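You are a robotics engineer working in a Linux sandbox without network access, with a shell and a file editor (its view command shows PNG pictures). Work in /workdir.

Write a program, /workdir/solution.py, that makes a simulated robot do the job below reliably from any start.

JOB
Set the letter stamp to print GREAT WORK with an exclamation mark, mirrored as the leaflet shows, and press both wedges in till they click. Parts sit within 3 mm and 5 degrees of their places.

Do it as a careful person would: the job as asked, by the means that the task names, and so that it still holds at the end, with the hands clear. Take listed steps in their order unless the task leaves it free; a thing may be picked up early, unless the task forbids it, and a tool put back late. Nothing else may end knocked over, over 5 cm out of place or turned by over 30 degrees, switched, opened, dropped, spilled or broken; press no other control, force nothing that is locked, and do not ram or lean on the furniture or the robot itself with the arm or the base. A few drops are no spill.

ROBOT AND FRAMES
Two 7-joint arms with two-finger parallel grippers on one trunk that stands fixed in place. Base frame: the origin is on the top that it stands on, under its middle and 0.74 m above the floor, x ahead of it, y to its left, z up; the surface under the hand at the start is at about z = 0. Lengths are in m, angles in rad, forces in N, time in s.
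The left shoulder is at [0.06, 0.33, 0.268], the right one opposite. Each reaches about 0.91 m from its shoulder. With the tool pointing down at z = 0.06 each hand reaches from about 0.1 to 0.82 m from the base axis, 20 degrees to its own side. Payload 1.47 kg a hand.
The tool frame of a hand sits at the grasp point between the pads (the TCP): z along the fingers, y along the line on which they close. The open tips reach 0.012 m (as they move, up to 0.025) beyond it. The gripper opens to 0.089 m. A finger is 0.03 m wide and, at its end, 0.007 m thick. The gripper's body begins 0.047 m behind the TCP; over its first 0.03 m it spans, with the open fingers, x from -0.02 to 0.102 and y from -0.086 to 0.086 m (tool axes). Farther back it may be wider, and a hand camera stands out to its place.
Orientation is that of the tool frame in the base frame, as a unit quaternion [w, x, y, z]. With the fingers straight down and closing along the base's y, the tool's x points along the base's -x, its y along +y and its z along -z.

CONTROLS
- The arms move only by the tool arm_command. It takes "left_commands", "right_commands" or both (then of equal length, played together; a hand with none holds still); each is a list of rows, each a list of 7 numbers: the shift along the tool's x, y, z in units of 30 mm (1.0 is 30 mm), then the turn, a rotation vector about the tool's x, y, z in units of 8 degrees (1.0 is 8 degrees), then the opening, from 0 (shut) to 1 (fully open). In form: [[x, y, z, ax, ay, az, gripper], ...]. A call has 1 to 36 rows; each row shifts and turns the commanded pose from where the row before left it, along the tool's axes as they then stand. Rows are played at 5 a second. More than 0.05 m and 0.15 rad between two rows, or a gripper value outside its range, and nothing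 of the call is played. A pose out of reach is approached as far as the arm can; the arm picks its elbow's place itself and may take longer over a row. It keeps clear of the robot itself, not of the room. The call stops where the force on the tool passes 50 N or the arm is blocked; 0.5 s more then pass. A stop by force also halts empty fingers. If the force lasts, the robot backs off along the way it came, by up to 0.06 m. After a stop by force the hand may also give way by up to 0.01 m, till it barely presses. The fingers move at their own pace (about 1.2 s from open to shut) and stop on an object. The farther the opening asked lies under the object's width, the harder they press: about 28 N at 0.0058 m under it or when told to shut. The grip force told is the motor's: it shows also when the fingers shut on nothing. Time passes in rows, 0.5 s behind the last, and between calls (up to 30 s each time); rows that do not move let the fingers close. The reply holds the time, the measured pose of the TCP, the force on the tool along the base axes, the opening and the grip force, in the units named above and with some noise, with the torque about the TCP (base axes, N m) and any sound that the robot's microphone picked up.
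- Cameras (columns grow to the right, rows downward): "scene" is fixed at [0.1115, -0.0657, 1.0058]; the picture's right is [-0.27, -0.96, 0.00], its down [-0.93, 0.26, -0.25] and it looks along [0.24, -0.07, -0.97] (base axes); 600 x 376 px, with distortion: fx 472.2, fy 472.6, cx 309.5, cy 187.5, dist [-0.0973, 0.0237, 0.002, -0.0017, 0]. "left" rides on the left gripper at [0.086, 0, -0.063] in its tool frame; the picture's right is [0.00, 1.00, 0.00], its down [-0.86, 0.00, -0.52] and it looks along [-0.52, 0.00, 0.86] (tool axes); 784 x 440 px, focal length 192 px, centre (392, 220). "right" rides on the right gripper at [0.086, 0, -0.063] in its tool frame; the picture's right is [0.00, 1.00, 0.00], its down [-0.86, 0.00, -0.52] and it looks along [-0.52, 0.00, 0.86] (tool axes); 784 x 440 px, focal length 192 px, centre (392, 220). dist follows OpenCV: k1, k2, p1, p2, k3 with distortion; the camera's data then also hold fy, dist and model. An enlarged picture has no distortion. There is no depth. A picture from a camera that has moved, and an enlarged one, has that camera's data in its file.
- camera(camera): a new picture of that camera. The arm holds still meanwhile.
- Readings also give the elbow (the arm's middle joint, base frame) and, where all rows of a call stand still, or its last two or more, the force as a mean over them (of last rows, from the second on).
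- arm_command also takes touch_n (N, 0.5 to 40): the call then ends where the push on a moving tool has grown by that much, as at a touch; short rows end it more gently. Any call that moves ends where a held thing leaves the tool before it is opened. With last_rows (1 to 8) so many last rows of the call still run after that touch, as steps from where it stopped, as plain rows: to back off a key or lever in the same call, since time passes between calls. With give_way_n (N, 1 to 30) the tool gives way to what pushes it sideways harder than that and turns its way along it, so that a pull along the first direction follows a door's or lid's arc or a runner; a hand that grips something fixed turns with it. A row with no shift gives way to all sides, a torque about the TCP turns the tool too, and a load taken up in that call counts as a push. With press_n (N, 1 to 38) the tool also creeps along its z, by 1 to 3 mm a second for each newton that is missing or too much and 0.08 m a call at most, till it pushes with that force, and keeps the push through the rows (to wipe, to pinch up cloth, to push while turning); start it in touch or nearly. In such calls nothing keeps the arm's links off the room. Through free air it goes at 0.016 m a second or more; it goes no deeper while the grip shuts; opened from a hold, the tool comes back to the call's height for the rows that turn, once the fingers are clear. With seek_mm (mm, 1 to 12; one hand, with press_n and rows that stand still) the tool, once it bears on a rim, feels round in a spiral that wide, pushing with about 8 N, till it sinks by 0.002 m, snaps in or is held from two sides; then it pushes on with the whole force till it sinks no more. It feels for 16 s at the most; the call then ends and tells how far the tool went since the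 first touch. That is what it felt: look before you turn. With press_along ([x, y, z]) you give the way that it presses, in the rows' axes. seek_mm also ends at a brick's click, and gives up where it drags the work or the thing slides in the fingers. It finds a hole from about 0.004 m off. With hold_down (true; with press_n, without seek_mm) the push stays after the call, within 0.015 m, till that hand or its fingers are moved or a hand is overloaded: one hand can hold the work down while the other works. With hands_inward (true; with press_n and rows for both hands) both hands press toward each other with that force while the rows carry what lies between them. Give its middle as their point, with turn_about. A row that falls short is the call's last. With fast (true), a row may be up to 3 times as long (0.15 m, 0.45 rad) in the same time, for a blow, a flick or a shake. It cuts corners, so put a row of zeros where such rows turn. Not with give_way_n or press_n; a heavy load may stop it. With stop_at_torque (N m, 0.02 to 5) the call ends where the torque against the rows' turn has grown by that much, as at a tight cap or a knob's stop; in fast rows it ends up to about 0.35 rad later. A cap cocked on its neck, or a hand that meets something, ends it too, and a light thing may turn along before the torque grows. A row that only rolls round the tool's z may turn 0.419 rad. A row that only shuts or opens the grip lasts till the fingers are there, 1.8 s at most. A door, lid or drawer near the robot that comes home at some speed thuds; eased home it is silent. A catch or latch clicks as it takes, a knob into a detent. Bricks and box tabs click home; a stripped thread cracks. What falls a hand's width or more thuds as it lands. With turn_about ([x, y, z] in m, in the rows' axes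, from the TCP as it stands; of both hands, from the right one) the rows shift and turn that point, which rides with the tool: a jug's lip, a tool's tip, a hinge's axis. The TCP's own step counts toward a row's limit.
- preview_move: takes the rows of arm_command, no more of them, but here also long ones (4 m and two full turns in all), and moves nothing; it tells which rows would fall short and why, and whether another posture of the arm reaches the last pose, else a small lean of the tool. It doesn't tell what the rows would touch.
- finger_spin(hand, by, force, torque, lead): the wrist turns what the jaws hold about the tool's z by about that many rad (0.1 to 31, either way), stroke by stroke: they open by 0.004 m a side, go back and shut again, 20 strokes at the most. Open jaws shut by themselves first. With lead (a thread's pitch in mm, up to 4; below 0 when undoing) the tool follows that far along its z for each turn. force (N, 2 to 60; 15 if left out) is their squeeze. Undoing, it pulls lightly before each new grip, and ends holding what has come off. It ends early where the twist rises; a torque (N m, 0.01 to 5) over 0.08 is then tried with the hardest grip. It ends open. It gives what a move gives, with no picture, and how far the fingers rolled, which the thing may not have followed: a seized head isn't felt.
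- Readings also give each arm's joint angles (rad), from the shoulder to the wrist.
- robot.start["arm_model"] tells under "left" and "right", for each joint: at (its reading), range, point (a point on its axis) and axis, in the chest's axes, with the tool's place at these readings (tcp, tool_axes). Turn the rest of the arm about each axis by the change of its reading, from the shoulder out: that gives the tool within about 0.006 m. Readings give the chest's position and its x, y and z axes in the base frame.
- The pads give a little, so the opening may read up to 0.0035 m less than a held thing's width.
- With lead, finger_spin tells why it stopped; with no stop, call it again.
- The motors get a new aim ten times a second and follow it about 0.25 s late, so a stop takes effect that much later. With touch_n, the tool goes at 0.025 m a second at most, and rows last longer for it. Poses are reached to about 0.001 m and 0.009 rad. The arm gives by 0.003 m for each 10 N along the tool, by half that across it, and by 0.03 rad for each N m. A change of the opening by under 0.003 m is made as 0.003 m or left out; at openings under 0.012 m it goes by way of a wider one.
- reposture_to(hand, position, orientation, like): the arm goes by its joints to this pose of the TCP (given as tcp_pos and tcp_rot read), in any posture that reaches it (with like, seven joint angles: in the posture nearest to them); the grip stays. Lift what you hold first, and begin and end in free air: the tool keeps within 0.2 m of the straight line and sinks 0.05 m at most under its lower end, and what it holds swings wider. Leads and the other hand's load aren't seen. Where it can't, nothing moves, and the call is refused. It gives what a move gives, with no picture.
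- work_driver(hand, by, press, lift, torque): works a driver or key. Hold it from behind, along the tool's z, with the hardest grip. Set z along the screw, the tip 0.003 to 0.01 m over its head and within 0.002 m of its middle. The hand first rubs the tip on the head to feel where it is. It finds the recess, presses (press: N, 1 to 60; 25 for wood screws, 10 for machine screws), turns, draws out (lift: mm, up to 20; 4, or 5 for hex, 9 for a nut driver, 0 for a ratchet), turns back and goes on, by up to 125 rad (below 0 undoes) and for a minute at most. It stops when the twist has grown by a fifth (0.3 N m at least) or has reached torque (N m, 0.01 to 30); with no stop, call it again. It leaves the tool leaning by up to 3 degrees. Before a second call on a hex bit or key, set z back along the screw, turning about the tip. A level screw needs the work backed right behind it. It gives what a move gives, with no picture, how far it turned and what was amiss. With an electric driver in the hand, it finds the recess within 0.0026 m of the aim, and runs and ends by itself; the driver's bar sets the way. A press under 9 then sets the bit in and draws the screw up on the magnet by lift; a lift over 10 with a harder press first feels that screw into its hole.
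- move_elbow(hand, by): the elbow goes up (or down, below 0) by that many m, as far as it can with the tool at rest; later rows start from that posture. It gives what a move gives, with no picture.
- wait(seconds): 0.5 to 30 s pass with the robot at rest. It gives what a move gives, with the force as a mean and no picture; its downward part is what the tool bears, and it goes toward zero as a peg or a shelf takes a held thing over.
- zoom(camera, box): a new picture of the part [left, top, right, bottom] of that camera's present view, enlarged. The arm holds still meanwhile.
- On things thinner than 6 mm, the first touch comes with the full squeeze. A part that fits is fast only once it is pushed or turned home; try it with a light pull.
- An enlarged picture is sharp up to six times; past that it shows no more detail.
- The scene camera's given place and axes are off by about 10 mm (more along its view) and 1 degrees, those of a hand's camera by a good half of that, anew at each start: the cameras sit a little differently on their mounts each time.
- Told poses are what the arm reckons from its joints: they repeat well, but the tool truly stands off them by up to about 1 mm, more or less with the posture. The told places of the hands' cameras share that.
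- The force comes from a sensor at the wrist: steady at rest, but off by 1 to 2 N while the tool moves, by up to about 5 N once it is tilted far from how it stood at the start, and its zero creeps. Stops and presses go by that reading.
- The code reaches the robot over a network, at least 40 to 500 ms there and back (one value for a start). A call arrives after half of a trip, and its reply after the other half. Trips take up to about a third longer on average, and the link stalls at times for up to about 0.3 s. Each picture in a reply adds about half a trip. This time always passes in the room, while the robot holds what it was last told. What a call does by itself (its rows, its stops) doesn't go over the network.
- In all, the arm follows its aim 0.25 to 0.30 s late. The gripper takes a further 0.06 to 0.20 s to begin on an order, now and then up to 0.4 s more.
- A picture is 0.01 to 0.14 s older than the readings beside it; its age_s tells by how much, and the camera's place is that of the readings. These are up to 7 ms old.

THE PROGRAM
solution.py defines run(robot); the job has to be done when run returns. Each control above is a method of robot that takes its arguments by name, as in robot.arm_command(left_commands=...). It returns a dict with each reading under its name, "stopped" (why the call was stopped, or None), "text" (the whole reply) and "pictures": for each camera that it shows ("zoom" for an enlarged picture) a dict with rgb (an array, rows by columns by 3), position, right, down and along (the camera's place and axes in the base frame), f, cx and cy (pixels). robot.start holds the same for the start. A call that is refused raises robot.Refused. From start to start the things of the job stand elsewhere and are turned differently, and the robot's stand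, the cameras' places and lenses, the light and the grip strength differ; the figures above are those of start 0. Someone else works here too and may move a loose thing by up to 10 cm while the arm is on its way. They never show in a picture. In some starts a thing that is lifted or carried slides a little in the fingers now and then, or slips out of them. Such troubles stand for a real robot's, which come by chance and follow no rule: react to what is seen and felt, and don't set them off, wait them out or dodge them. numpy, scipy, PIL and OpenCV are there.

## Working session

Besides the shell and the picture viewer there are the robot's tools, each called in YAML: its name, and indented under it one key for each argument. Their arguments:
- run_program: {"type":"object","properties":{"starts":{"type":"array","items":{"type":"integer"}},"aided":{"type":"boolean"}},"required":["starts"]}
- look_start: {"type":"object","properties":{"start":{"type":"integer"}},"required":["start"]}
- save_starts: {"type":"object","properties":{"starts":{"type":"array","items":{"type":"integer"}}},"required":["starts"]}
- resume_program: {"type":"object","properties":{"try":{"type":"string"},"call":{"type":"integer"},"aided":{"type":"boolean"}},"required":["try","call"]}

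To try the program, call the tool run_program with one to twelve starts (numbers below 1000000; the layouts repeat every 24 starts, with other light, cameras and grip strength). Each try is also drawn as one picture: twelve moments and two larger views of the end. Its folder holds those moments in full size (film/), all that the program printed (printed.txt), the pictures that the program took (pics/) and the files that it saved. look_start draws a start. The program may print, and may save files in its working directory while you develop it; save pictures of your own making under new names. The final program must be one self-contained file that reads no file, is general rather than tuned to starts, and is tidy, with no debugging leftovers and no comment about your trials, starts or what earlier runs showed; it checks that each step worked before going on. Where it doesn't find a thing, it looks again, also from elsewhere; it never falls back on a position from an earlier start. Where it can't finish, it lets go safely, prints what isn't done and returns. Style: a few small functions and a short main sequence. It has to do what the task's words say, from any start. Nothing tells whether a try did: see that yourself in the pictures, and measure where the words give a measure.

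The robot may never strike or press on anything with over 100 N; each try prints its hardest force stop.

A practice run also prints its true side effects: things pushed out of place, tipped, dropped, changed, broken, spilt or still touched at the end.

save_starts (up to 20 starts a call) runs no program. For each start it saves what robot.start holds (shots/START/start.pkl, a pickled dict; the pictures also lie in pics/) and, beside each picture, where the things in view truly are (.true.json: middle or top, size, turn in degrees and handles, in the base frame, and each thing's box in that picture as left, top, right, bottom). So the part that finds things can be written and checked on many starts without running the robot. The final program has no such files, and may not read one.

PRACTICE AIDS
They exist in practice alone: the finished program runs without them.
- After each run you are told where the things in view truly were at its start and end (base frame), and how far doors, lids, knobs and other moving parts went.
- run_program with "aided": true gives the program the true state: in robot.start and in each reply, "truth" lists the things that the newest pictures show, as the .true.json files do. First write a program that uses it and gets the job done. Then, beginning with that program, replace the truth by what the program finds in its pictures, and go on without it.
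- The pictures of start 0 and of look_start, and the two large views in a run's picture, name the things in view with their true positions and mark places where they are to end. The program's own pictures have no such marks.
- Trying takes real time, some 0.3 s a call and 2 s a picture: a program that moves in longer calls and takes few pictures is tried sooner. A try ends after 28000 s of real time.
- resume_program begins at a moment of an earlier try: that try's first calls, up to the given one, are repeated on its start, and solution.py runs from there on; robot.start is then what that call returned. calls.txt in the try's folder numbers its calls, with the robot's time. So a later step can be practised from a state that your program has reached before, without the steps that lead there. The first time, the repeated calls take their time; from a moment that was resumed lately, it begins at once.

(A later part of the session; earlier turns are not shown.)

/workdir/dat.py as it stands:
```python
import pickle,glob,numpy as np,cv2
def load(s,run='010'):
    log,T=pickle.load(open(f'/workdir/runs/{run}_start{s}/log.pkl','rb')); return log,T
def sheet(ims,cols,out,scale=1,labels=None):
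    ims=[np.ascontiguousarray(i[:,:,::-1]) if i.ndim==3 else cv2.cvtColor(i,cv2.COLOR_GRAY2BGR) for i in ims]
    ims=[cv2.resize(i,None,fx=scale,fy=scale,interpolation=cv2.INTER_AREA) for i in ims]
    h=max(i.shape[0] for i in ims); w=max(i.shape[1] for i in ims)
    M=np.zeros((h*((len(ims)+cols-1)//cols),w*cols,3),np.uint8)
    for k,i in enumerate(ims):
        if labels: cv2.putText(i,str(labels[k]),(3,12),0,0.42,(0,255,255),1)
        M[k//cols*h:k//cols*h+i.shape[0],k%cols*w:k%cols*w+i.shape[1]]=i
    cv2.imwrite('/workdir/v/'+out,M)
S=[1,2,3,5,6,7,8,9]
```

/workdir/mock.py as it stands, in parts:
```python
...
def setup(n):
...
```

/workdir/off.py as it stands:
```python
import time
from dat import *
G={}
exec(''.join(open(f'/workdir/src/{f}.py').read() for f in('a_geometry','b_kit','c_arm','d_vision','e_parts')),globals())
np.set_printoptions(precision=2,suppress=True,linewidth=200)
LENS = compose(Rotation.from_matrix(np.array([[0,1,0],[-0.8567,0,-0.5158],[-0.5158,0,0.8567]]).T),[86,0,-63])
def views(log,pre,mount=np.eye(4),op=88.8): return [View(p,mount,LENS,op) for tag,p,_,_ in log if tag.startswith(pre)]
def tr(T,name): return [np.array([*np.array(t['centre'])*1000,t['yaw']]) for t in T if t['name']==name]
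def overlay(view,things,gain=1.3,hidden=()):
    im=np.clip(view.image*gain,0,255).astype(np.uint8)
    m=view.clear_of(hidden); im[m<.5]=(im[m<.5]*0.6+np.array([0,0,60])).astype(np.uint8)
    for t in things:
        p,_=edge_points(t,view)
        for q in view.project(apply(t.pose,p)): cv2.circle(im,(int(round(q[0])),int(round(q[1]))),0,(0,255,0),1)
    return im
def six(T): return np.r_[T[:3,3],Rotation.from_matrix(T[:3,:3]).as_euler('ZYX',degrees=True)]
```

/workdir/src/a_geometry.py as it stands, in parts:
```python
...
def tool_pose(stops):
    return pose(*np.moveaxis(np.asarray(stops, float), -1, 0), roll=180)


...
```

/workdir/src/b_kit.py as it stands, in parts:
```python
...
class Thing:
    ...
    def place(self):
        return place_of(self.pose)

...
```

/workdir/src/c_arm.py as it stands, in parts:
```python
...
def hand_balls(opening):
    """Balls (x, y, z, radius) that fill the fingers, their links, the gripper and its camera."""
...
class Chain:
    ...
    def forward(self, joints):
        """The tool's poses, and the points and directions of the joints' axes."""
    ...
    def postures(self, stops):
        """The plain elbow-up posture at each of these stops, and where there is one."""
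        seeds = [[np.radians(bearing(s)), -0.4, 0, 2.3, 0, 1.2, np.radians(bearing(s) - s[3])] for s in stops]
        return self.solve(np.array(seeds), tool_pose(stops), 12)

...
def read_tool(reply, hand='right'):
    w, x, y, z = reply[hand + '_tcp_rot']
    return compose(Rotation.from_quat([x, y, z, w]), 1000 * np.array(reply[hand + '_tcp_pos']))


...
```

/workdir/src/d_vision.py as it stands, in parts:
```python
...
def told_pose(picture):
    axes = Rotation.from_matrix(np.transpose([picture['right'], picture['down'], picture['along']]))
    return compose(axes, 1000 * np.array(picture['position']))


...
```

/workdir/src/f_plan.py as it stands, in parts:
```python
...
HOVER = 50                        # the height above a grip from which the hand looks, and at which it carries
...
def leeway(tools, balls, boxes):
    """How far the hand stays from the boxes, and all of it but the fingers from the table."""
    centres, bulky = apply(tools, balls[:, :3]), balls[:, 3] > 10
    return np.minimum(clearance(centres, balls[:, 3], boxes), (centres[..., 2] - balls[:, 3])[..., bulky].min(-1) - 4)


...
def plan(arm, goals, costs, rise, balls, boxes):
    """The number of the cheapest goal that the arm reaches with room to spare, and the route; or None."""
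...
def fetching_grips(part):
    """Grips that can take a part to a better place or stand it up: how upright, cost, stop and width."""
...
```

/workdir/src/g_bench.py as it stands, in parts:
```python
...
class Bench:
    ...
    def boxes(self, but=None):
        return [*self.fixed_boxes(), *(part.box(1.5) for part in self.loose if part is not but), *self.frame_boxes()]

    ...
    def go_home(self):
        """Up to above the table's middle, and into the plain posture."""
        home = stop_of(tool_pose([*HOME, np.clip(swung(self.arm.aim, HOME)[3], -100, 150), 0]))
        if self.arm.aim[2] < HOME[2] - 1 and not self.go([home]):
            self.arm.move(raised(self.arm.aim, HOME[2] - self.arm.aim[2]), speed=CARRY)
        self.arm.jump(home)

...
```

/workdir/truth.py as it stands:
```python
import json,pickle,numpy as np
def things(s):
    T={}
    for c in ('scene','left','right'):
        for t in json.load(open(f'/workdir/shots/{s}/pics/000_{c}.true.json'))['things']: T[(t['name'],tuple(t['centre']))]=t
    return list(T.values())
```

View /workdir/runs/011_start0/film.png

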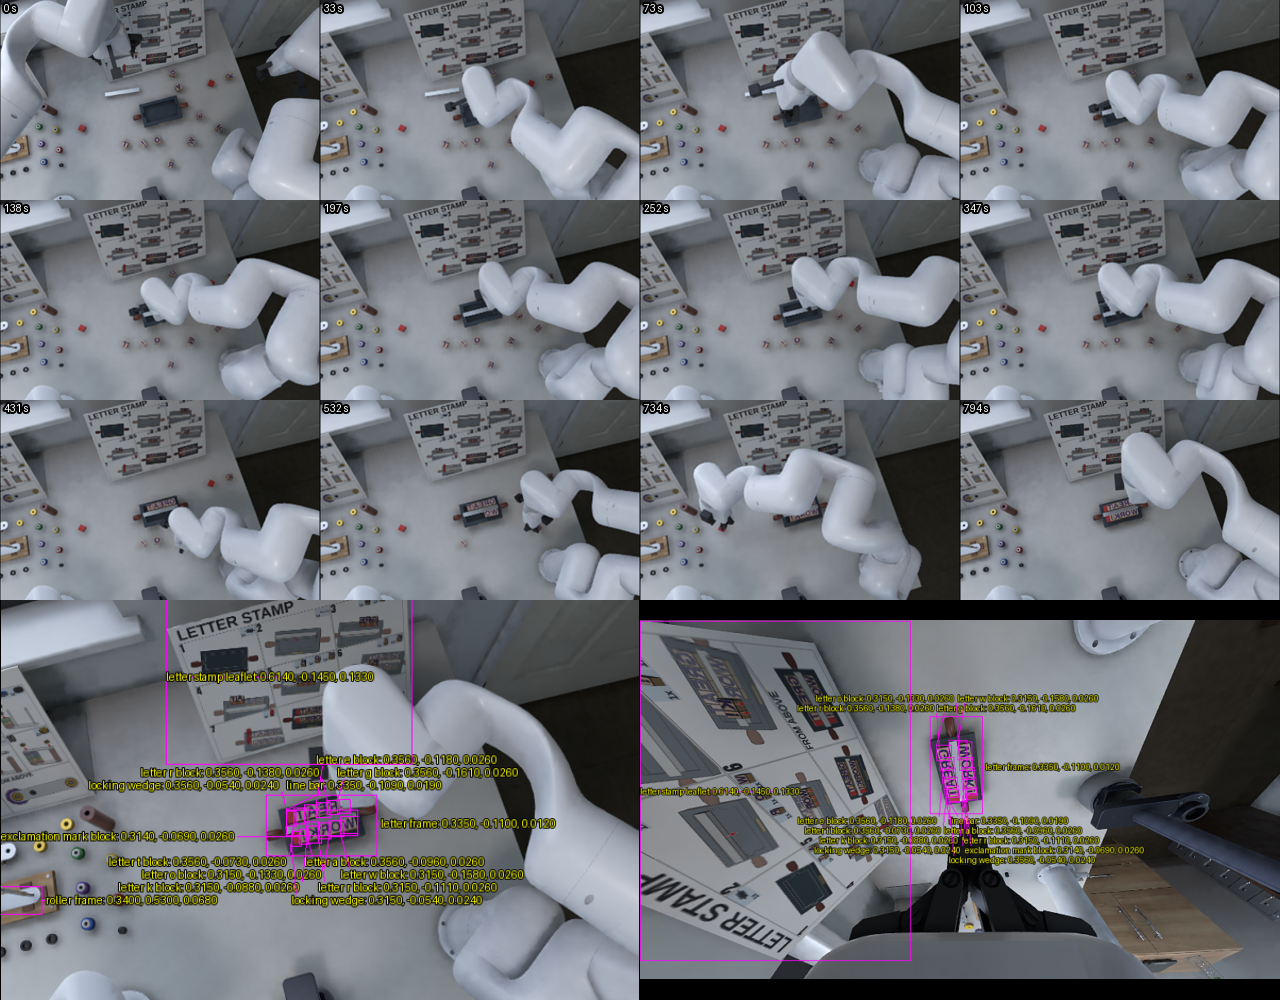

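```bash
cd /workdir && grep -n "install bar" -A 42 runs/011_start0/log.txt | grep -v "likely\|recognise" | cut -c1-250 | head -20; echo; grep -n "pick bar" -A 22 runs/011_start0/log.txt | cut -c1-260; grep -n "press_wedge" -B 14 -A 7 runs/011_start0/log.txt | cut -c1-260 | tail -24
```

```text
19:[22 t42] >> install bar
20-[22 t42] mount [-5.61  0.22 -5.28 -0.31  0.25 -0.36] frame [ 334.73 -110.01   10.82  -89.85    0.      0.  ]
21-[23 t43]    repo 0 {'hand': 'right'} [ 319.6  -150.    280.    149.73   -0.03] w88.8 F [0.1 0.1 0.2] M [-0.01  0.01  0.  ] 
22-[24 t47]    repo 0 {'hand': 'right'} [ 305.4  -179.8   303.8    -0.28  -28.02] w88.8 F [ 0.5 -0.1 -0.1] M [0.03 0.04 0.  ] 
45-[37 t62]    repo 0 {'hand': 'right'} [ 243.  -189.   304.9  170.1  -22. ] w88.8 F [-0.3  0.3 -0.2] M [-0.03 -0.05  0.01] 

78:[57 t88] >> pick bar
79-[58 t90]    arm_ 9  [451.9   19.    77.2  -95.84  -0.07] w30.0 F [0.4 0.2 0. ] M [-0.02  0.02  0.  ] 
80-[59 t90] best_fit bar 15 [451.48  21.42   6.9  -95.59   0.     0.  ] moved [ 1.99 15.77  0.    0.41  0.    0.  ] q0.79 TRUE line bar [452.  19.   7.] yaw 84.0 tilt 0
81-[60 t92]    arm_ 1  [451.5   21.2   59.6  -95.84  -0.07] w30.0 F [ 0.1  0.1 -0.1] M [-0.01 -0.01  0.  ] 
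82-[61 t94]    arm_ 7 {'touch_n': 8} [451.5   21.1   26.9  -95.84  -0.08] w30.0 F [ 0.1 -0.1  0.1] M [0.02 0.01 0.  ] 
83-[62 t96]    arm_ 2  [451.4   21.1   27.   -95.43  -0.08] w16.0 F [0.  0.1 0. ] M [ 0.05 -0.04 -0.01] 
84-[63 t97]    arm_ 3  [451.3   21.6   77.3  -95.43  -0.08] w16.0 F [ 0.1  0.  -0.9] M [ 0.01  0.   -0.01] 
85-[63 t97] >> set_in_frame bar
86-[64 t97] plan 2 0.1s [ 334.75 -109.69   38.77   90.32   -0.08] [412.57 -22.28]
87-[65 t103]    arm_ 24  [ 334.4  -109.8    77.4    90.32   -0.  ] w16.0 F [ 0.1  0.  -1. ] M [ 0.01 -0.01  0.  ] 
88-[66 t103] best_fit bar 1 [ 334.71 -109.01   56.98  -89.99    1.74    0.01] moved [ 0.06  0.25 -0.17 -0.09  1.86 -0.05] q0.58 TRUE line bar [ 335. -107.   57.] yaw -90.0 tilt 0
89-[67 t103] best_fit frame 1 [ 334.89 -109.71   10.91  -89.88    0.      0.  ] moved [-0.3   0.17  0.09 -0.03  0.    0.  ] q0.74 TRUE letter frame [ 335. -110.   12.] yaw -90.0 tilt 0
90-[68 t105]    arm_ 3  [ 334.4  -107.8    53.7    90.32    1.78] w16.0 F [ 0.   0.3 -0.9] M [-0.03 -0.03 -0.01] 
91-[69 t107]    arm_ 12 {'touch_n': 5} [ 335.3  -108.4    52.8    90.49    1.62] w16.0 F [-0.1  0.  -0.2] M [ 0.08 -0.04  0.  ] stopped in row 5 (right hand): the force on the tool changed by as much as was asked; the commanded pose now lies on the row's line,
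92-[70 t108]    arm_ 2  [ 335.3  -108.5    52.9    90.49    1.7 ] w16.0 F [-0.1 -0.1 -0.5] M [ 0.03 -0.04  0.  ] 
93-[71 t114]    arm_ 2 {'press_n': 8, 'seek_mm': 2} [ 335.5  -110.6    44.9    91.26    5.93] w16.0 F [0.  0.5 0.3] M [ 0.01 -0.01  0.01] stopped in row 2 (right hand): it sank and bears again, or is held from two sides; the commanded pose is now the measured 
94-[72 t116]    arm_ 7  [ 335.3  -110.6    76.7    91.26    5.93] w16.0 F [ 0.1  0.  -0.9] M [ 0.   -0.01 -0.01] 
95-[73 t116] best_fit bar 1 [ 335.67 -112.78   56.74  -88.96   -3.34    0.85] moved [ 0.37  0.13  0.17  0.13  0.84 -0.06] q0.62 TRUE line bar [ 336. -111.   57.] yaw -89.0 tilt 5
96-[74 t116] best_fit frame 1 [ 334.69 -109.54   10.9   -89.85    0.      0.  ] moved [-0.16 -0.21 -0.01  0.03  0.    0.  ] q0.69 TRUE letter frame [ 335. -110.   12.] yaw -90.0 tilt 0
97-[75 t118]    arm_ 3  [ 334.   -107.7    52.6    90.15    2.51] w16.0 F [ 0.1  0.1 -0.6] M [ 0.02  0.01 -0.01] 
98-[76 t120]    arm_ 12 {'touch_n': 5} [ 334.5  -107.7    52.2    90.15    2.27] w16.0 F [-0.4  0.4  0.8] M [ 0.09 -0.02  0.02] stopped in row 4 (right hand): the force on the tool changed by as much as was asked; the commanded pose now lies on the row's line,
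99-[77 t121]    arm_ 2  [ 334.5  -107.7    52.3    90.15    2.27] w16.0 F [-0.2 -0.2  0.8] M [ 0.07 -0.01  0.01] 
100-[78 t127]    arm_ 2 {'press_n': 8, 'seek_mm': 2} [ 333.6  -109.     44.     90.01   -1.05] w16.0 F [-0.3 -0.1  0.4] M [-0.12 -0.02 -0.01] stopped in row 2 (right hand): it sank and bears again, or is held from two sides; the commanded pose is now the measu
564-[470 t729]    arm_ 7  [ 320.   -150.7   279.3   -99.17   -0.01] w0.0 F [-0.1  0.  -0.2] M [ 0.   -0.05  0.01] 
--
595-[494 t761] recognise [360.97  69.56  11.7 ] ('wedge', array([362.38,  69.06,  11.7 , 150.04,   0.  ,   0.  ])) TRUE locking wedge [362.  70.  12.] yaw 150.0 tilt 0
596-[495 t762]    arm_ 1  [354.    73.5   72.8  -29.8    0.06] w36.4 F [-0.3  0.1  0. ] M [-0.01 -0.08  0.01] 
597-[496 t764]    arm_ 7 {'touch_n': 8} [354.4   73.7   40.9  -29.8    0.06] w36.4 F [-0.4  0.2  0. ] M [-0.03 -0.09  0.01] 
598-[497 t766]    arm_ 2  [354.3   73.7   41.   -29.8    0.06] w23.6 F [-0.4  0.3  0.3] M [-0.04 -0.11  0.01] 
599-[498 t768]    arm_ 3  [353.8   73.5   90.9  -29.91   0.06] w23.6 F [-0.1  0.2  0.2] M [-0.02 -0.05  0.01] 
600-[498 t768] >> set_in_frame wedge
601-[499 t768] plan 1 0.0s [313.79 -45.35  52.81 -89.66   0.06] [340.82  34.02]
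602-[500 t770]    arm_ 9  [314.5  -45.4   91.1  -89.84  -0.  ] w23.6 F [-0.2  0.4  0.4] M [-0.05 -0.08  0.01] 
603-[501 t770] best_fit wedge 1 [314.44 -54.75  61.76 -90.     0.3   -0.3 ] moved [-0.33 -0.43  0.19  0.03  0.51  0.02] q0.58 TRUE locking wedge [315. -53.  62.] yaw 90.0 tilt 0
604-[502 t770] best_fit frame 1 [ 334.61 -110.1    10.92  -89.82    0.      0.  ] moved [-0.02 -0.11  0.06  0.01  0.    0.  ] q0.92 TRUE letter frame [ 335. -110.   12.] yaw -90.0 tilt 0
605-[503 t772]    arm_ 3  [312.6  -45.8   70.6  -89.68  -0.08] w23.6 F [-0.1  0.2  0.1] M [-0.03 -0.05  0.01] 
606-[504 t776]    arm_ 17 {'touch_n': 8} [314.2  -46.1   54.3  -89.84  -0.81] w23.6 F [-0.4 -2.4  1.3] M [-0.13 -0.06 -0.02] 
607-[505 t778]    arm_ 2  [314.1  -45.8   53.4  -89.84  -0.24] w31.6 F [-0.3 -0.1  0.1] M [ 0.02 -0.08  0.01] 
608-[506 t779]    arm_ 3  [313.9  -45.8  103.7  -89.84  -0.24] w31.6 F [-0.6  0.3  0.1] M [-0.05 -0.12  0.02] 
609:[506 t779] >> press_wedge wedge
610-[507 t781]    arm_ 2  [314.1  -45.7  103.6  -89.84  -0.24] w0.0 F [-0.5  0.2  0.2] M [-0.02 -0.11  0.02] 
611-[508 t782]    arm_ 2  [313.7  -43.5   76.7  -89.68   0.08] w0.0 F [-0.1  0.3  0.4] M [-0.04 -0.04  0.01] 
612-[509 t788]    arm_ 25 {'touch_n': 38} [314.6  -42.9   59.1  -89.92  -0.49] w0.0 F [-7.8 -8.7 30.4] M [-0.64  0.19 -0.02]  heard: snap
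613-[510 t791]    arm_ 13  [313.9  -43.3  110.1  -89.68   0.16] w0.0 F [-0.4  0.1  0.1] M [-0.01 -0.09  0.  ] 
614-[511 t791] plan 1 0.0s [ 320. -150.  280. -100.   -0.] [315.87 -79.11]
615-[512 t793]    arm_ 7  [ 319.7  -150.5   279.6   -99.82   -0.15] w0.0 F [0.  0.3 0.2] M [-0.03 -0.04  0.02] 
616-[513 t794]    repo 0 {'hand': 'right'} [ 319.7  -150.2   279.6   -99.82   -0.22] w0.0 F [0.  0.2 0.1] M [-0.02 -0.02  0.02] 
```

```bash
cd /workdir && cat > lg.sh <<'EOF'
#!/bin/bash
# usage: lg.sh run start fromcall tocall
awk -v a=$3 -v b=$4 '{n=substr($1,2)+0} n>=a && n<=b' runs/$1_start$2/log.txt | sed 's/stopped in row/STOP/; s/(right hand): //; s/the force on the tool changed by as much as was asked.*/touch/; s/  */ /g; s/\[ /[/g; s/np.float32//g; s/array//g' | cut -c1-${5:-210}
EOF
chmod +x lg.sh
cat > ov.py <<'EOF'
import sys,glob,cv2
from dat import sheet
run,s=sys.argv[1:3]; fs=[f for n in sys.argv[3:] for f in sorted(glob.glob(f'/workdir/runs/{run}_start{s}/o{int(n):04d}_*.jpg'))]
sheet([cv2.imread(f)[:,:,::-1] for f in fs],2 if len(fs)<5 else 3,'m1.png',1 if len(fs)<5 else .75,labels=[f.split('/')[-1] for f in fs])
EOF
grep -n TROUBLE runs/011_start*/log.txt | cut -c1-150 | head -12; ./lg.sh 011 0 78 100 | grep -v likely | head -40; python3 ov.py 011 0 59 66 67 73
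```

```text
runs/011_start0/log.txt:119:[93 t147] TROUBLE in pick the G lies otherwise than expected
runs/011_start0/log.txt:128:[99 t154] TROUBLE in pick the G is not where it was
runs/011_start0/log.txt:261:[217 t356] TROUBLE in set_in_frame the A does not go into its place
runs/011_start1/log.txt:103:[77 t103] TROUBLE in pick the G is not where it was
runs/011_start1/log.txt:428:[345 t502] TROUBLE in fetch the wedge is out of reach
runs/011_start1/log.txt:438:[351 t504] TROUBLE in fetch the wedge is out of reach
runs/011_start1/log.txt:448:[357 t505] TROUBLE in fetch the wedge is out of reach
runs/011_start1/log.txt:458:[363 t506] TROUBLE in fetch the wedge is out of reach
runs/011_start1/log.txt:468:[369 t508] TROUBLE in fetch the wedge is out of reach
runs/011_start1/log.txt:478:[375 t509] TROUBLE in fetch the wedge is out of reach
runs/011_start1/log.txt:488:[381 t510] TROUBLE in fetch the wedge is out of reach
runs/011_start1/log.txt:498:[387 t512] TROUBLE in fetch the wedge is out of reach
[78 t127] arm_ 2 {'press_n': 8, 'seek_mm': 2} [333.6 -109. 44. 90.01 -1.05] w16.0 F [-0.3 -0.1 0.4] M [-0.12 -0.02 -0.01] STOP 2 it sank and bears again, or is held from two sides; the commanded pose is now the
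[79 t129] arm_ 7 [333.3 -108.8 76.8 90.01 -0.89] w16.0 F [-0.2 0.1 -1. ] M [0. -0.05 -0.01] 
[80 t129] best_fit bar 1 [334. -106.37 58.07 -90.04 5.63 0.98] moved [-2.5 0.11 0.89 0.04 2.11 -0.02] q0.71 TRUE line bar [334. -107. 58.] yaw -90.0 tilt 5
[81 t129] best_fit frame 1 [334.88 -109.33 11. -89.83 0. 0. ] moved [-0.21 0.19 0.11 0.03 0. 0. ] q0.75 TRUE letter frame [335. -110. 12.] yaw -90.0 tilt 0
[82 t131] arm_ 3 [335.1 -109.5 51.6 89.87 4.78] w16.0 F [0.2 0. -1. ] M [0.01 0.01 -0.01] 
[83 t133] arm_ 12 {'touch_n': 5} [335.2 -108.7 50.5 90.04 4.62] w16.0 F [-0.1 0. 0.8] M [0.2 -0.05 -0.03] STOP 5 touch
[84 t134] arm_ 2 [334.9 -109.1 50.2 90.21 5.03] w16.0 F [-0.1 -0.1 -0.6] M [0.02 0.03 0.02] 
[85 t138] arm_ 2 {'press_n': 8, 'seek_mm': 2} [334.6 -109.9 37.8 89.99 3.89] w16.0 F [0.1 -0.1 -0.3] M [-0.01 0. -0.01] STOP 2 it sank and bears again, or is held from two sides; the commanded pose is now the m
[86 t140] arm_ 2 [334.6 -109.8 37.8 89.99 3.89] w24.4 F [0.2 -0.2 0. ] M [0.04 0. -0.01] 
[87 t141] arm_ 3 [333.6 -109.4 87.9 89.99 3.97] w24.4 F [0.2 0.3 0. ] M [-0.04 0.01 -0.01] 
[87 t141] >> install G
[88 t141] plan 1 0.0s [320. -150. 280. 85.97 -0. ] [329.73 -123.27]
[89 t143] arm_ 7 [318.3 -149.1 280.1 85.86 0.23] w24.4 F [0.2 0.3 -0.1] M [-0.04 0.01 -0.01] 
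[90 t144] repo 0 {'hand': 'right'} [319.6 -150.3 280. 85.87 -0.24] w24.4 F [0.2 0. 0. ] M [0.01 0.01 -0.01] 
[91 t144] plan 2 0.1s [471.37 -195.95 40.6 150.46 -0. ] [370.46 -165.32]
[91 t144] >> pick G
[92 t147] arm_ 9 [471.6 -196.4 90.6 150.2 -0.14] w37.2 F [0.2 0.2 0. ] M [-0.03 0. -0.01] 
[93 t147] recognise [475.02 -198.02 13. ] ('G', ([467.03, -187.46, 13. , -28.94, 0. , 0. ])) TRUE letter g block [448. -162. 14.] yaw -31.0 tilt 0
[93 t147] TROUBLE in pick the G lies otherwise than expected
[94 t147] plan 1 0.0s [320. -150. 280. 150. -0.] [420.91 -180.63]
[95 t151] arm_ 7 [319.6 -150. 280.7 150.2 -0.03] w37.2 F [-0.2 0. -0.2] M [0.01 -0.05 -0.01] 
[96 t152] repo 0 {'hand': 'right'} [319.8 -149.8 279.6 150.2 -0.14] w37.2 F [0. 0. -0.2] M [0.01 -0.03 -0.01] 
[97 t152] plan 2 0.1s [463.35 -185.43 40.6 151.06 -0. ] [367.78 -161.81]
[97 t152] >> pick G
[98 t154] arm_ 6 [463.5 -185.9 90.5 151.15 -0.14] w37.2 F [-0.1 -0.1 -0.1] M [0.01 -0.05 -0.01] 
[99 t154] recognise [467.03 -187.46 13. ] None 
[99 t154] TROUBLE in pick the G is not where it was
[100 t154] plan 1 0.0s [320. -150. 280. 150. -0.] [415.57 -173.62]
```

View /workdir/v/m1.png

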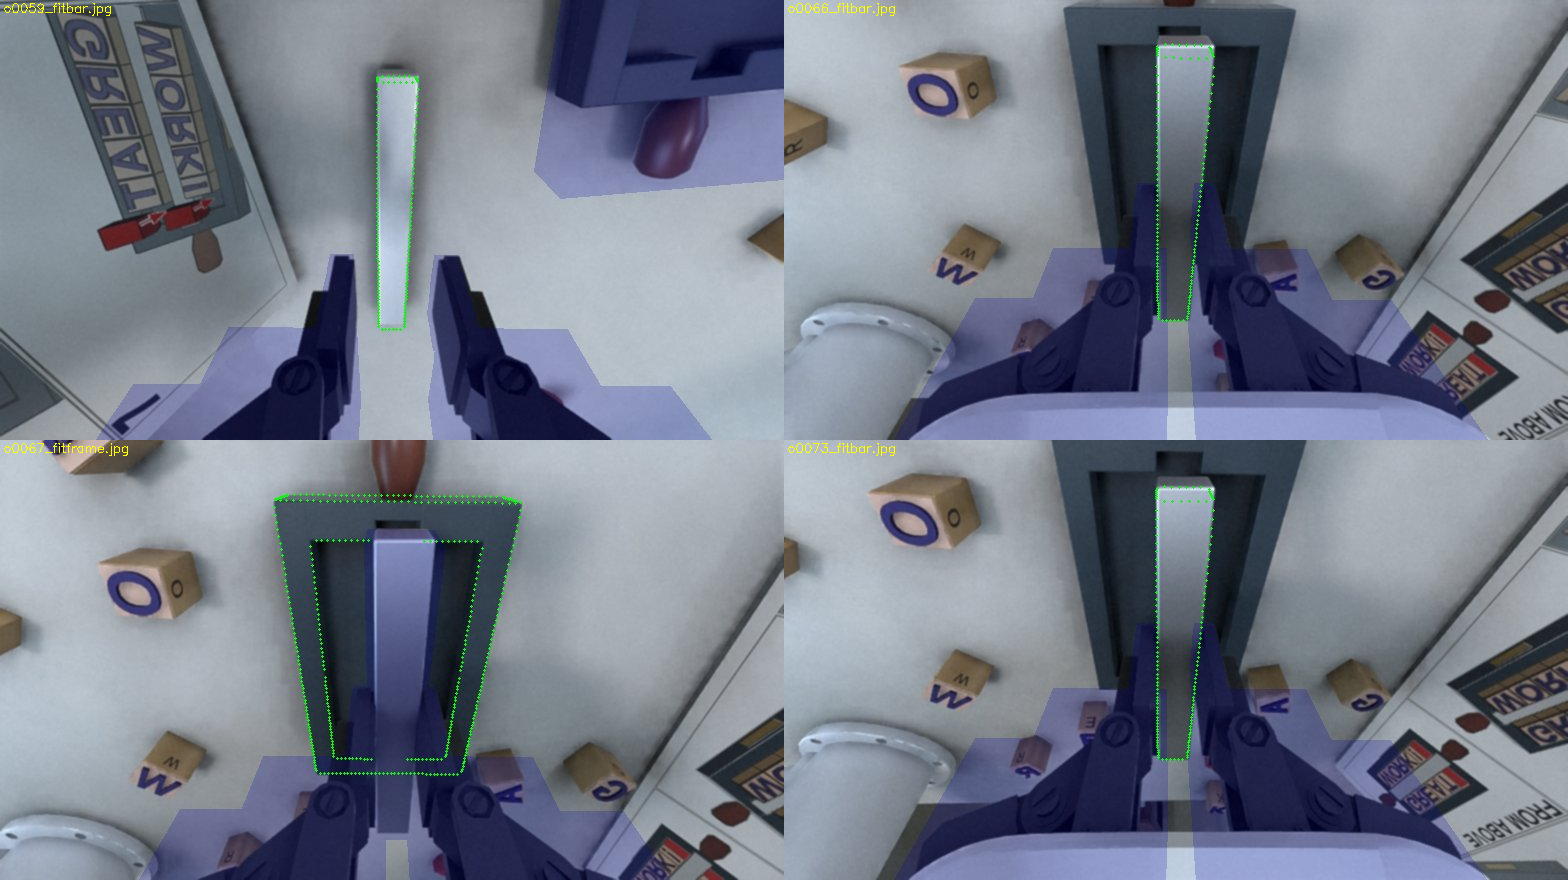

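```bash
cd /workdir && ./lg.sh 011 0 191 204 | grep -v likely; echo;  ./lg.sh 011 0 232 246 | grep -v likely; python3 ov.py 011 0 196 197 202 93
```

```text
[191 t315] arm_ 3 [411.8 -206. 90.8 105.44 0.07] w24.0 F [0.1 0. -0.3] M [0. 0. 0.] 
[191 t315] >> set_in_frame A
[192 t315] plan 1 0.1s [355.01 -90.83 52.96 -90.07 -0.02] [392.72 -167.63]
[193 t322] arm_ 27 [355.6 -90.8 90.6 -90.16 -0.16] w24.0 F [0. 0. -0.1] M [0. -0.03 0.01] 
[194 t322] best_fit A 1 [355.66 -95. 60.7 -90.09 -1.65 -0.04] moved [-0.89 -0.73 -1.64 -0.06 -1.44 0.15] q0.72 TRUE letter a block [356. -95. 63.] yaw -90.0 tilt 0
[195 t322] best_fit frame 1 [334.56 -110.09 10.89 -89.88 0. 0. ] moved [-0.12 0.06 -0.02 0.05 0. 0. ] q0.71 TRUE letter frame [335. -110. 12.] yaw -90.0 tilt 0
[196 t323] arm_ 2 [357.6 -90.6 72.3 -90.16 1.54] w24.0 F [0. -0.3 0. ] M [0.03 -0.02 0. ] 
[197 t327] arm_ 17 {'touch_n': 8} [355.2 -89.4 63.5 -90.16 1.54] w24.0 F [-0.2 0.1 0. ] M [-0.01 -0.02 0. ] STOP 15 touch
[198 t328] arm_ 2 [355.2 -89.4 63.6 -90. 1.54] w24.0 F [-0.3 0. -0.2] M [0. -0.03 0. ] 
[199 t330] arm_ 6 [355. -90.4 92.8 -90. 1.54] w24.0 F [-0.2 0. -0.1] M [-0.01 -0.05 0. ] 
[200 t330] best_fit A 1 [354.93 -92.64 62.1 -89.88 1.36 0.14] moved [-1.08 -0.19 -0.76 0.14 1.39 0.08] q0.80 TRUE letter a block [356. -93. 65.] yaw -90.0 tilt 1
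[201 t330] best_fit frame 1 [334.43 -110.19 10.94 -89.9 0. 0. ] moved [0.1 -0.14 0.05 -0.01 0. 0. ] q0.74 TRUE letter frame [335. -110. 12.] yaw -90.0 tilt 0
[202 t332] arm_ 2 [357.1 -90.9 73.9 -90. 0.08] w24.0 F [-0.1 0. 0. ] M [0. -0.03 0.01] 
[203 t335] arm_ 17 {'touch_n': 8} [355.5 -91.1 63.5 -90.16 0.08] w24.0 F [-0.3 -0.1 0.1] M [0. 0. 0.] STOP 15 touch
[204 t336] arm_ 2 [355.6 -91.1 63.5 -90.16 0.08] w24.0 F [-0.4 -0.1 -0.1] M [-0.01 -0.02 -0.01] 

[232 t376] arm_ 7 {'touch_n': 8} [451.3 -110. 40.4 -89.92 0.24] w36.8 F [0. 0. -0.1] M [0. -0.04 0.01] 
[233 t377] arm_ 2 [451.3 -110. 40.3 -89.92 0.24] w24.0 F [0. 0. 0.] M [0. -0.03 0.01] 
[234 t379] arm_ 3 [451.2 -110.4 90.5 -89.92 0.08] w24.0 F [0. -0.2 -0.5] M [0.03 -0.04 0.01] 
[234 t379] >> set_in_frame A
[235 t379] plan 1 0.0s [355.19 -91.14 52.11 -90.13 0.24] [419.51 -103.85]
[236 t381] arm_ 6 [354.3 -91.6 89.6 -89.92 0.24] w24.0 F [0. -0.3 -0.1] M [0.04 -0.02 0.02] 
[237 t381] best_fit A 1 [355.19 -95.27 61.17 -89.78 -1.67 -0.16] moved [-0.42 -0.65 -1.4 -0.06 -1.69 0.11] q0.66 TRUE letter a block [356. -94. 63.] yaw -90.0 tilt 0
[238 t381] best_fit frame 1 [334.45 -109.94 10.82 -89.84 0. 0. ] moved [-0.34 -0.19 -0.04 0.04 0. 0. ] q0.75 TRUE letter frame [335. -110. 12.] yaw -90.0 tilt 0
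[239 t383] arm_ 2 [356.7 -89.5 71. -89.84 1.94] w24.0 F [-0.1 0. -0.1] M [0. -0.04 0.02] 
[240 t387] arm_ 17 {'touch_n': 8} [355.2 -88.9 54.3 -89.83 1.86] w24.0 F [-0.2 0. 0.1] M [-0.01 -0.04 0.01] 
[241 t388] arm_ 3 {'touch_n': 5} [355.1 -90.9 53.9 -89.84 1.94] w24.0 F [-0.9 0. 0.1] M [0.05 0.03 0. ] 
[242 t389] arm_ 2 [355.2 -91. 53.9 -90. 2.03] w32.0 F [0.1 -0.4 0.1] M [0.05 -0.01 0.02] 
[243 t391] arm_ 3 [355.2 -91.3 104.1 -90. 2.03] w32.0 F [-0.1 -0.2 0.3] M [0.01 -0.04 0.01] 
[243 t391] >> install T
[244 t391] plan 1 0.0s [320. -150. 280. -94.15 -0. ] [343.79 -111.36]
[245 t393] arm_ 7 [319.8 -149.3 279.4 -94.13 0.01] w32.0 F [-0.2 0. -0.3] M [-0.01 -0.06 0.02] 
[246 t394] repo 0 {'hand': 'right'} [320.1 -150. 279.4 -93.97 0.01] w32.0 F [-0.2 0.1 -0.2] M [-0.02 -0.06 0.02] 
```

View /workdir/v/m1.png

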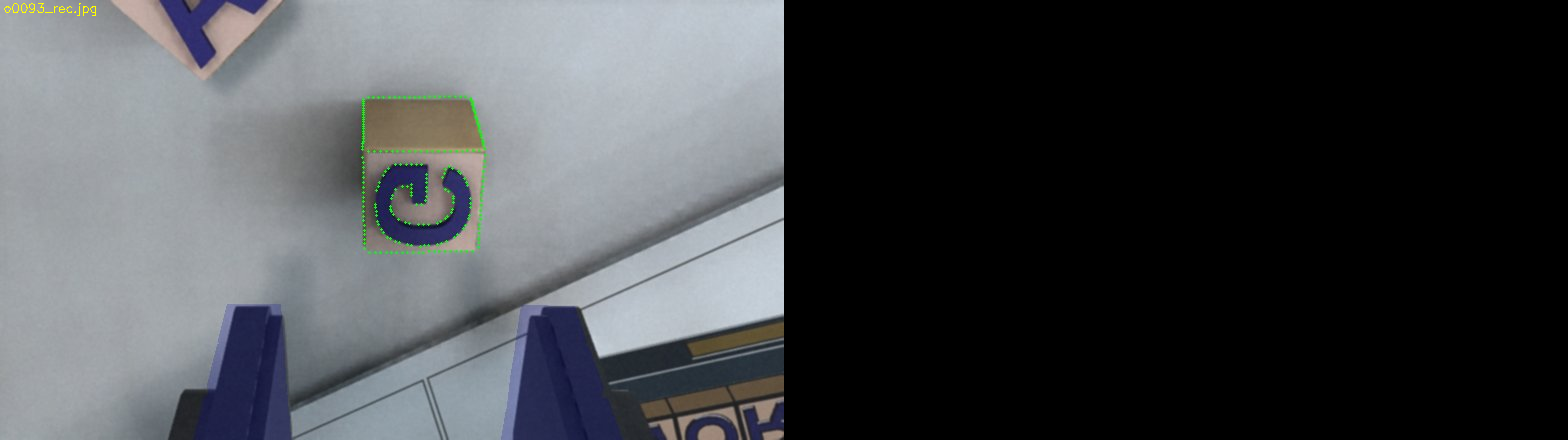

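```bash
cd /workdir && cat > t15.py <<'EOF'
from off import *
for s in (1,2,5):
    log,T=load(s); st=pickle.load(open(f'shots/{s}/start.pkl','rb'))
    L0=inv(read_tool(st))@told_pose(st['pictures']['right'])
    D=np.array([six(inv(LENS)@inv(read_tool(r))@told_pose(p)) for _,p,r,_ in log])
    E=np.array([six(inv(read_tool(r))@told_pose(p)@inv(LENS)) for _,p,r,_ in log])
    print(s,'start lens',L0[:3,3],six(inv(LENS)@L0)); print('  tool-from-camera minus reading: mean',E.mean(0),'sd',E.std(0)); print(E[::5])
EOF
python3 t15.py; grep -c . runs/011_start0/calls.txt; sed -n 193,197p runs/011_start0/calls.txt | cut -c1-300
```

```text
1 start lens [ 86.1   0.5 -62.4] [ 0.5  -0.4   0.46  0.01 -0.01 -0.04]
  tool-from-camera minus reading: mean [-0.13  0.05  0.44  0.08 -0.13  0.01] sd [0.35 0.24 0.18 0.07 0.07 0.07]
[[-0.57  0.17  0.42  0.08 -0.22 -0.09]
 [-0.05 -0.39  0.37  0.04 -0.08  0.06]
 [-0.18  0.18  0.57  0.19 -0.15  0.07]
 [ 0.25 -0.16  0.58  0.05 -0.12  0.06]
 [-0.5   0.33  0.24  0.05 -0.02 -0.01]
 [ 0.55  0.37  0.26  0.02 -0.14 -0.01]]
2 start lens [ 86.38  -0.53 -62.37] [-0.53 -0.65  0.34  0.03  0.05 -0.04]
  tool-from-camera minus reading: mean [-0.13  0.06  0.44  0.07 -0.07 -0.02] sd [0.23 0.3  0.26 0.06 0.06 0.05]
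[[ 0.05  0.05  0.22  0.03 -0.13 -0.06]
 [-0.52  0.34  0.55  0.06 -0.09  0.06]
 [-0.31 -0.23  0.33  0.06 -0.02  0.02]
 [-0.05 -0.24  0.23  0.09 -0.02 -0.02]
 [-0.1   0.03  0.84  0.06 -0.01 -0.05]
 [ 0.24 -0.38  0.48  0.15 -0.03 -0.02]]
5 start lens [ 85.9  -0.6 -62.5] [-0.6  -0.17  0.48  0.01  0.06 -0.08]
  tool-from-camera minus reading: mean [-0.11  0.09  0.18  0.07 -0.09  0.01] sd [0.24 0.31 0.23 0.13 0.05 0.09]
[[-0.07 -0.08  0.12 -0.16 -0.11  0.12]
 [ 0.01 -0.11  0.14 -0.12 -0.12  0.1 ]
 [ 0.1   0.59  0.5   0.22 -0.14 -0.07]
 [-0.32 -0.12 -0.25  0.07 -0.01 -0.07]
 [-0.47 -0.05  0.09  0.12 -0.07  0.06]
 [ 0.01  0.49  0.15  0.12 -0.22 -0.08]]
513
193 321.5 s arm_command
194 321.7 s zoom
195 322.0 s zoom
196 323.3 s arm_command
197 326.9 s arm_command
```

```bash
cd /workdir && for s in 0 1; do grep -h "best_fit" runs/011_start$s/log.txt | grep -v "fit frame\|fit bar" | sed 's/  */ /g; s/\[ /[/g' | awk '{k=$4; if(k!=p||1) print}' | sed 's/.*best_fit //; s/TRUE [a-z ]*//' | cut -c1-150 | awk '!seen[$1]++ || $1=="wedge"'; echo; done; cat > t15.py <<'EOF'
from off import *
for s in S:
    log,T=load(s)
    D=np.array([six(inv(LENS)@inv(read_tool(r))@told_pose(p)) for _,p,r,_ in log]); L=np.array([(inv(read_tool(r))@told_pose(p))[:3,3] for _,p,r,_ in log])
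    print(s,L.mean(0),D.mean(0)[3:],log[0][1]['f'])
EOF
python3 t15.py; ./lg.sh 011 1 340 346 | grep -v likely; grep -h "snap\|press_wedge" -A0 runs/011_start*/log.txt | cut -c1-200
```

```text
G 1 [355.71 -158.94 58.62 -89.9 0.54 -0.01] moved [-0.79 -0.74 -3.81 -0.1 0.78 0.2 ] q0.66 [356. -159. 61.] yaw -90.0 tilt 0
R 1 [355.33 -134.88 61.02 -89.92 0.03 -0.07] moved [-1.23 -0.83 -1.45 -0.01 0.26 0.16] q0.79 [356. -135. 64.] yaw -90.0 tilt 0
E 1 [354.47 -115.06 59.5 -89.52 1.14 -0.05] moved [-0.94 -0.83 -0.45 0.2 1.34 0.3 ] q0.65 [355. -115. 61.] yaw -89.0 tilt 0
A 1 [355.66 -95. 60.7 -90.09 -1.65 -0.04] moved [-0.89 -0.73 -1.64 -0.06 -1.44 0.15] q0.72 [356. -95. 63.] yaw -90.0 tilt 0
T 1 [355.64 -72.9 62.48 -90.22 -2.66 0.09] moved [1.04 0.26 -0.65 0. -2.72 -0.03] q0.59 [356. -74. 64.] yaw -90.0 tilt 0
W 1 [191.9 -192.18 61.65 -42.98 0.2 -0.48] moved [0.84 -2.84 -1.38 0. 0.3 -0.55] q0.70 [192. -192. 64.] yaw -43.0 tilt 0
O 1 [313.55 -131.7 61.14 -89.84 0.15 0.28] moved [-0.95 -0.67 -1.74 -0.04 0.22 0.18] q0.79 [314. -132. 64.] yaw -90.0 tilt 0
K 1 [314.83 -88.84 63.08 -89.91 -0.34 -0.09] moved [1.25 0.47 -1.07 0.03 -0.41 -0.16] q0.64 [315. -89. 65.] yaw -90.0 tilt 0
! 1 [314.45 -68.76 61.13 -90.15 0.32 0.14] moved [-1.66 -0.62 -1.7 -0.07 0.5 0.06] q0.65 [315. -69. 64.] yaw -90.0 tilt 0
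wedge 1 [396.9 -337.32 57.52 -118.61 89.77 -168.82] moved [-0.49 -0. 0.61 0.04 0.28 -0.04] q0.83 [396. -340. 58.] yaw -128.0 tilt 90
wedge 1 [355.11 -54.18 61.85 -89.72 0.27 0. ] moved [-0.02 -0.55 -0.23 -0.1 0.37 0.01] q0.61 [355. -53. 62.] yaw 90.0 tilt 0
wedge 1 [351.47 203.07 57.69 -110.87 89.94 -69.88] moved [-0.35 0. 0.54 0.06 0.11 -0.06] q0.85 [350. 204. 58.] yaw -118.0 tilt 90
wedge 1 [314.44 -54.75 61.76 -90. 0.3 -0.3 ] moved [-0.33 -0.43 0.19 0.03 0.51 0.02] q0.58 [315. -53. 62.] yaw 90.0 tilt 0

G 1 [306.1 -209.96 60.16 -90.56 0.28 -0.18] moved [-0.39 -0.15 -2.05 -0.23 0.15 -0.13] q0.82 [305. -210. 63.] yaw -91.0 tilt 0
R 1 [306.48 -186.56 60.92 -89.98 0. 0.11] moved [-0.43 -0.18 -1.78 -0.05 -0.08 -0.02] q0.70 [306. -186. 63.] yaw -90.0 tilt 0
E 1 [306.59 -166.64 62.66 -90.02 1.43 0.28] moved [-0.14 -0.16 0.02 -0.11 1.32 -0.04] q0.71 [306. -166. 63.] yaw -90.0 tilt 0
A 1 [306.24 -144.9 60.81 -89.98 -0.22 -0.24] moved [-1.26 -0.2 -2.2 -0.06 -0.34 -0.05] q0.80 [306. -145. 64.] yaw -90.0 tilt 0
T 1 [184.8 -155.97 61.7 -158.97 0.02 -0.1 ] moved [-1.55 0.09 -2.2 -0.17 -0.03 -0.09] q0.82 [184. -156. 64.] yaw -159.0 tilt 0
W 1 [264.06 -209.96 60.8 -90.12 -0.04 -0.11] moved [1.7 0.02 -2.29 0.05 0.29 0.05] q0.78 [264. -210. 63.] yaw -90.0 tilt 0
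O 1 [264.7 -181.66 61.38 -90.41 1.34 0.22] moved [-0.75 -0.13 -1.42 -0.08 1.18 0. ] q0.73 [264. -182. 63.] yaw 90.0 tilt 0
K 1 [264.79 -136.59 61.33 -89.89 -0.07 -0.32] moved [-1.38 -0.09 -2.33 -0.1 0.14 -0.06] q0.70 [264. -137. 64.] yaw -90.0 tilt 0
! 1 [265.32 -119.48 61.92 -89.73 0.47 -0.11] moved [-0.39 -0.19 -1.43 -0.04 0.43 -0.02] q0.67 [265. -119. 64.] yaw -89.0 tilt 0
wedge 1 [114.99 -160.69 56.89 60.97 89.18 -7.87] moved [-0.07 -0. 0.87 -0.08 -0.86 0.06] q0.84 [114. -164. 57.] yaw 145.0 tilt 90
wedge 1 [307.49 -103.3 60.2 -90.19 -0.55 -0.02] moved [-1.09 -0.16 -1.09 -0.07 -0.51 -0.04] q0.72 [307. -103. 61.] yaw 90.0 tilt 0

1 [ 86.01   0.18 -62.37] [ 0.06 -0.05 -0.13] 192.4
2 [ 85.95   0.15 -62.45] [ 0.07 -0.02 -0.07] 192.4
3 [ 85.89   0.19 -62.17] [ 0.07 -0.03 -0.08] 192.4
5 [ 85.99   0.21 -62.68] [ 0.06 -0.05 -0.09] 192.4
6 [ 85.81   0.   -62.35] [ 0.07  0.02 -0.08] 192.4
7 [ 85.92   0.06 -62.69] [ 0.12 -0.05 -0.14] 192.4
8 [ 85.86   0.12 -62.51] [ 0.04  0.01 -0.1 ] 192.4
9 [ 86.1    0.27 -62.41] [ 0.09 -0.09 -0.17] 192.4
[340 t502] repo 0 {'hand': 'right'} [320.5 -150.3 280. -99.33 0.1 ] w0.0 F [0.5 0.1 0.6] M [-0.03 0.07 0.02] 
[340 t502] plan 0 0.0s None 
[340 t502] >> fetch wedge
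[341 t502] preview right hand would fall short: row 10, 11 (row 10: the arm would meet the other arm; short by 0.081 m and 0.14 rad; another posture of the arm reaches the last pose)
[342 t502] preview right hand would fall short: row 9, 10 (row 9: the arm would meet the other arm; short by 0.034 m and 0.279 rad; another posture of the arm reaches the last pose)
[343 t502] preview right hand would fall short: row 10, 11 (row 10: the arm would meet the other arm; short by 0.078 m and 0.14 rad; another posture of the arm reaches the last pose)
[344 t502] preview right hand would fall short: row 10, 11 (row 10: the arm would meet the other arm; short by 0.121 m and 0.209 rad; no clear posture reaches the last pose from here; it does with the tool turn
[345 t502] preview right hand would fall short: row 8, 9, 10 (row 8: the arm would meet the other arm; short by 0.008 m and 0.07 rad; no clear posture reaches the last pose from here; it does with the tool turn
[345 t502] plan 36 0.2s None 
[345 t502] TROUBLE in fetch the wedge is out of reach
[346 t504] repo 0 {'hand': 'right'} [320.5 -150.3 280.1 -99.33 0.1 ] w0.0 F [0.4 0. 0.5] M [-0.03 0.06 0.02] 
[346 t504] plan 0 0.0s None 
[346 t504] >> fetch wedge
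[464 t715] >> press_wedge wedge
--
[467 t724]    arm_ 25 {'touch_n': 38} [356.1  -43.2   58.9  -90.    -0.65] w0.0 F [-7.8 -7.9 30. ] M [-0.47  0.16 -0.01]  heard: snap
--
[506 t779] >> press_wedge wedge
--
[509 t788]    arm_ 25 {'touch_n': 38} [314.6  -42.9   59.1  -89.92  -0.49] w0.0 F [-7.8 -8.7 30.4] M [-0.64  0.19 -0.02]  heard: snap
--
[333 t488] >> press_wedge wedge
--
[336 t496]    arm_ 25 {'touch_n': 38} [307.5  -91.7   59.6  -90.16  -0.57] w0.0 F [-9.7 -6.5 33.6] M [-0.55  0.33 -0.06]  heard: snap
```

```bash
cd /workdir && cat > t16.py <<'EOF'
from mock import *
from dat import load
log,T=load(1); r=log[0][2]; print(r['left_joint angles'],r['left_elbow'],r['left_tcp_pos']); print(list(r.keys()))
R,b=setup(1); b.go_home()
w=[p for p in b.loose if p.kind=='wedge' and p.place[0]<60][0]; b.loose=[w]
for up,c,st,wd in sorted(fetching_grips(w),key=lambda o:o[1]):
    room=leeway(tool_pose(st),hand_balls(37),b.boxes(but=w)); q,ok=b.arm.chain.postures([st])
    if room>-8: 
        _,P,A=b.arm.chain.forward(q); print(up,round(c,1),st,round(float(room),1),ok[0],plan(b.arm,[st],0,HOVER,hand_balls(37),b.boxes(but=w)) is not None,'elbow',P[0,3],'wrist',P[0,5])
EOF
python3 t16.py; python3 ov.py 011 0 194 501; cp v/m1.png v/m2.png; python3 - <<'EOF'
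import sys; sys.path.insert(0,'/workdir')
from dat import *
ims=[cv2.imread(f'/workdir/runs/{r}/film/'+sorted(__import__("os").listdir(f'/workdir/runs/{r}/film'))[1])[:,:,::-1] for r in ('011_start0','011_start1','010_start5','010_start3')]+[load(s)[0][0][1]['rgb'] for s in ()]
ims+=[[p['rgb'] for t,p,_,_ in load(s)[0] if t=='wide2'][0] for s in (3,5)]
sheet(ims,3,'m1.png',.7)
EOF
```

```text
[-0.754, -0.621, -0.033, 1.943, -0.019, 1.819, -0.787] [-0.034, 0.244, 0.537] [0.2396, 0.52, 0.4498]
['stopped', 'text', 't', 'left_tcp_pos', 'left_tcp_rot', 'left_contact_force', 'left_moment', 'left_width', 'left_finger_force', 'left_joint angles', 'left_elbow', 'right_tcp_pos', 'right_tcp_rot', 'right_contact_force', 'right_moment', 'right_width', 'right_finger_force', 'right_joint angles', 'right_elbow', 'chest position', 'chest axes', 'truth', 'pictures']
1 -30.8 [49.  77.3 30.7 90.  22. ] 22.4 True True elbow [  55.8 -166.8  516.9] wrist [ 50.1  99.3 288. ]
1 -27.3 [49.  80.3 31.  90.  35. ] 11.5 True True elbow [  55.1 -124.3  483.2] wrist [ 49.9 159.6 276.8]
1 -24.4 [ 49.   83.1  25.2 270.  -68. ] 14.0 False False elbow [ 54.8 -38.4 328.4] wrist [ 49.9 283.4 188.2]
0 -8.3 [49.  65.2 29.5 90.  12. ] -7.0 True False elbow [  56.5 -203.5  537.4] wrist [ 50.4  42.2 286.7]
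0 -4.4 [52.3 64.  30.7 -0.  22. ] 2.4 True False elbow [  59.8 -219.   544.2] wrist [ 97.6   7.5 278.6]
0 -4.4 [ 52.3  64.   30.7 180.  -22. ] -7.0 True False elbow [  59.7 -219.   544.2] wrist [ 97.6   7.6 278.6]
0 -0.3 [55.3 64.  31.  -0.  35. ] 11.5 True False elbow [  62.4 -194.6  533.1] wrist [144.7  22.5 269.7]
0 -0.3 [ 55.3  64.   31.  180.  -35. ] -7.0 True False elbow [  62.4 -194.6  533.1] wrist [144.7  22.5 269.7]
0 2.0 [ 49.   75.6  30.2 270.  -45. ] -3.0 False False elbow [ 54.7 -96.3 452.4] wrist [ 49.7 196.4 258.5]
0 2.0 [ 60.6  64.   30.2 180.  -45. ] -3.1 True False elbow [  69.1 -167.7  517.4] wrist [186.4  31.8 253.4]
0 4.2 [ 60.1  64.   25.2 180.  -68. ] 14.0 True False elbow [  95.2 -102.9  457.3] wrist [261.2  46.2 186.2]
```

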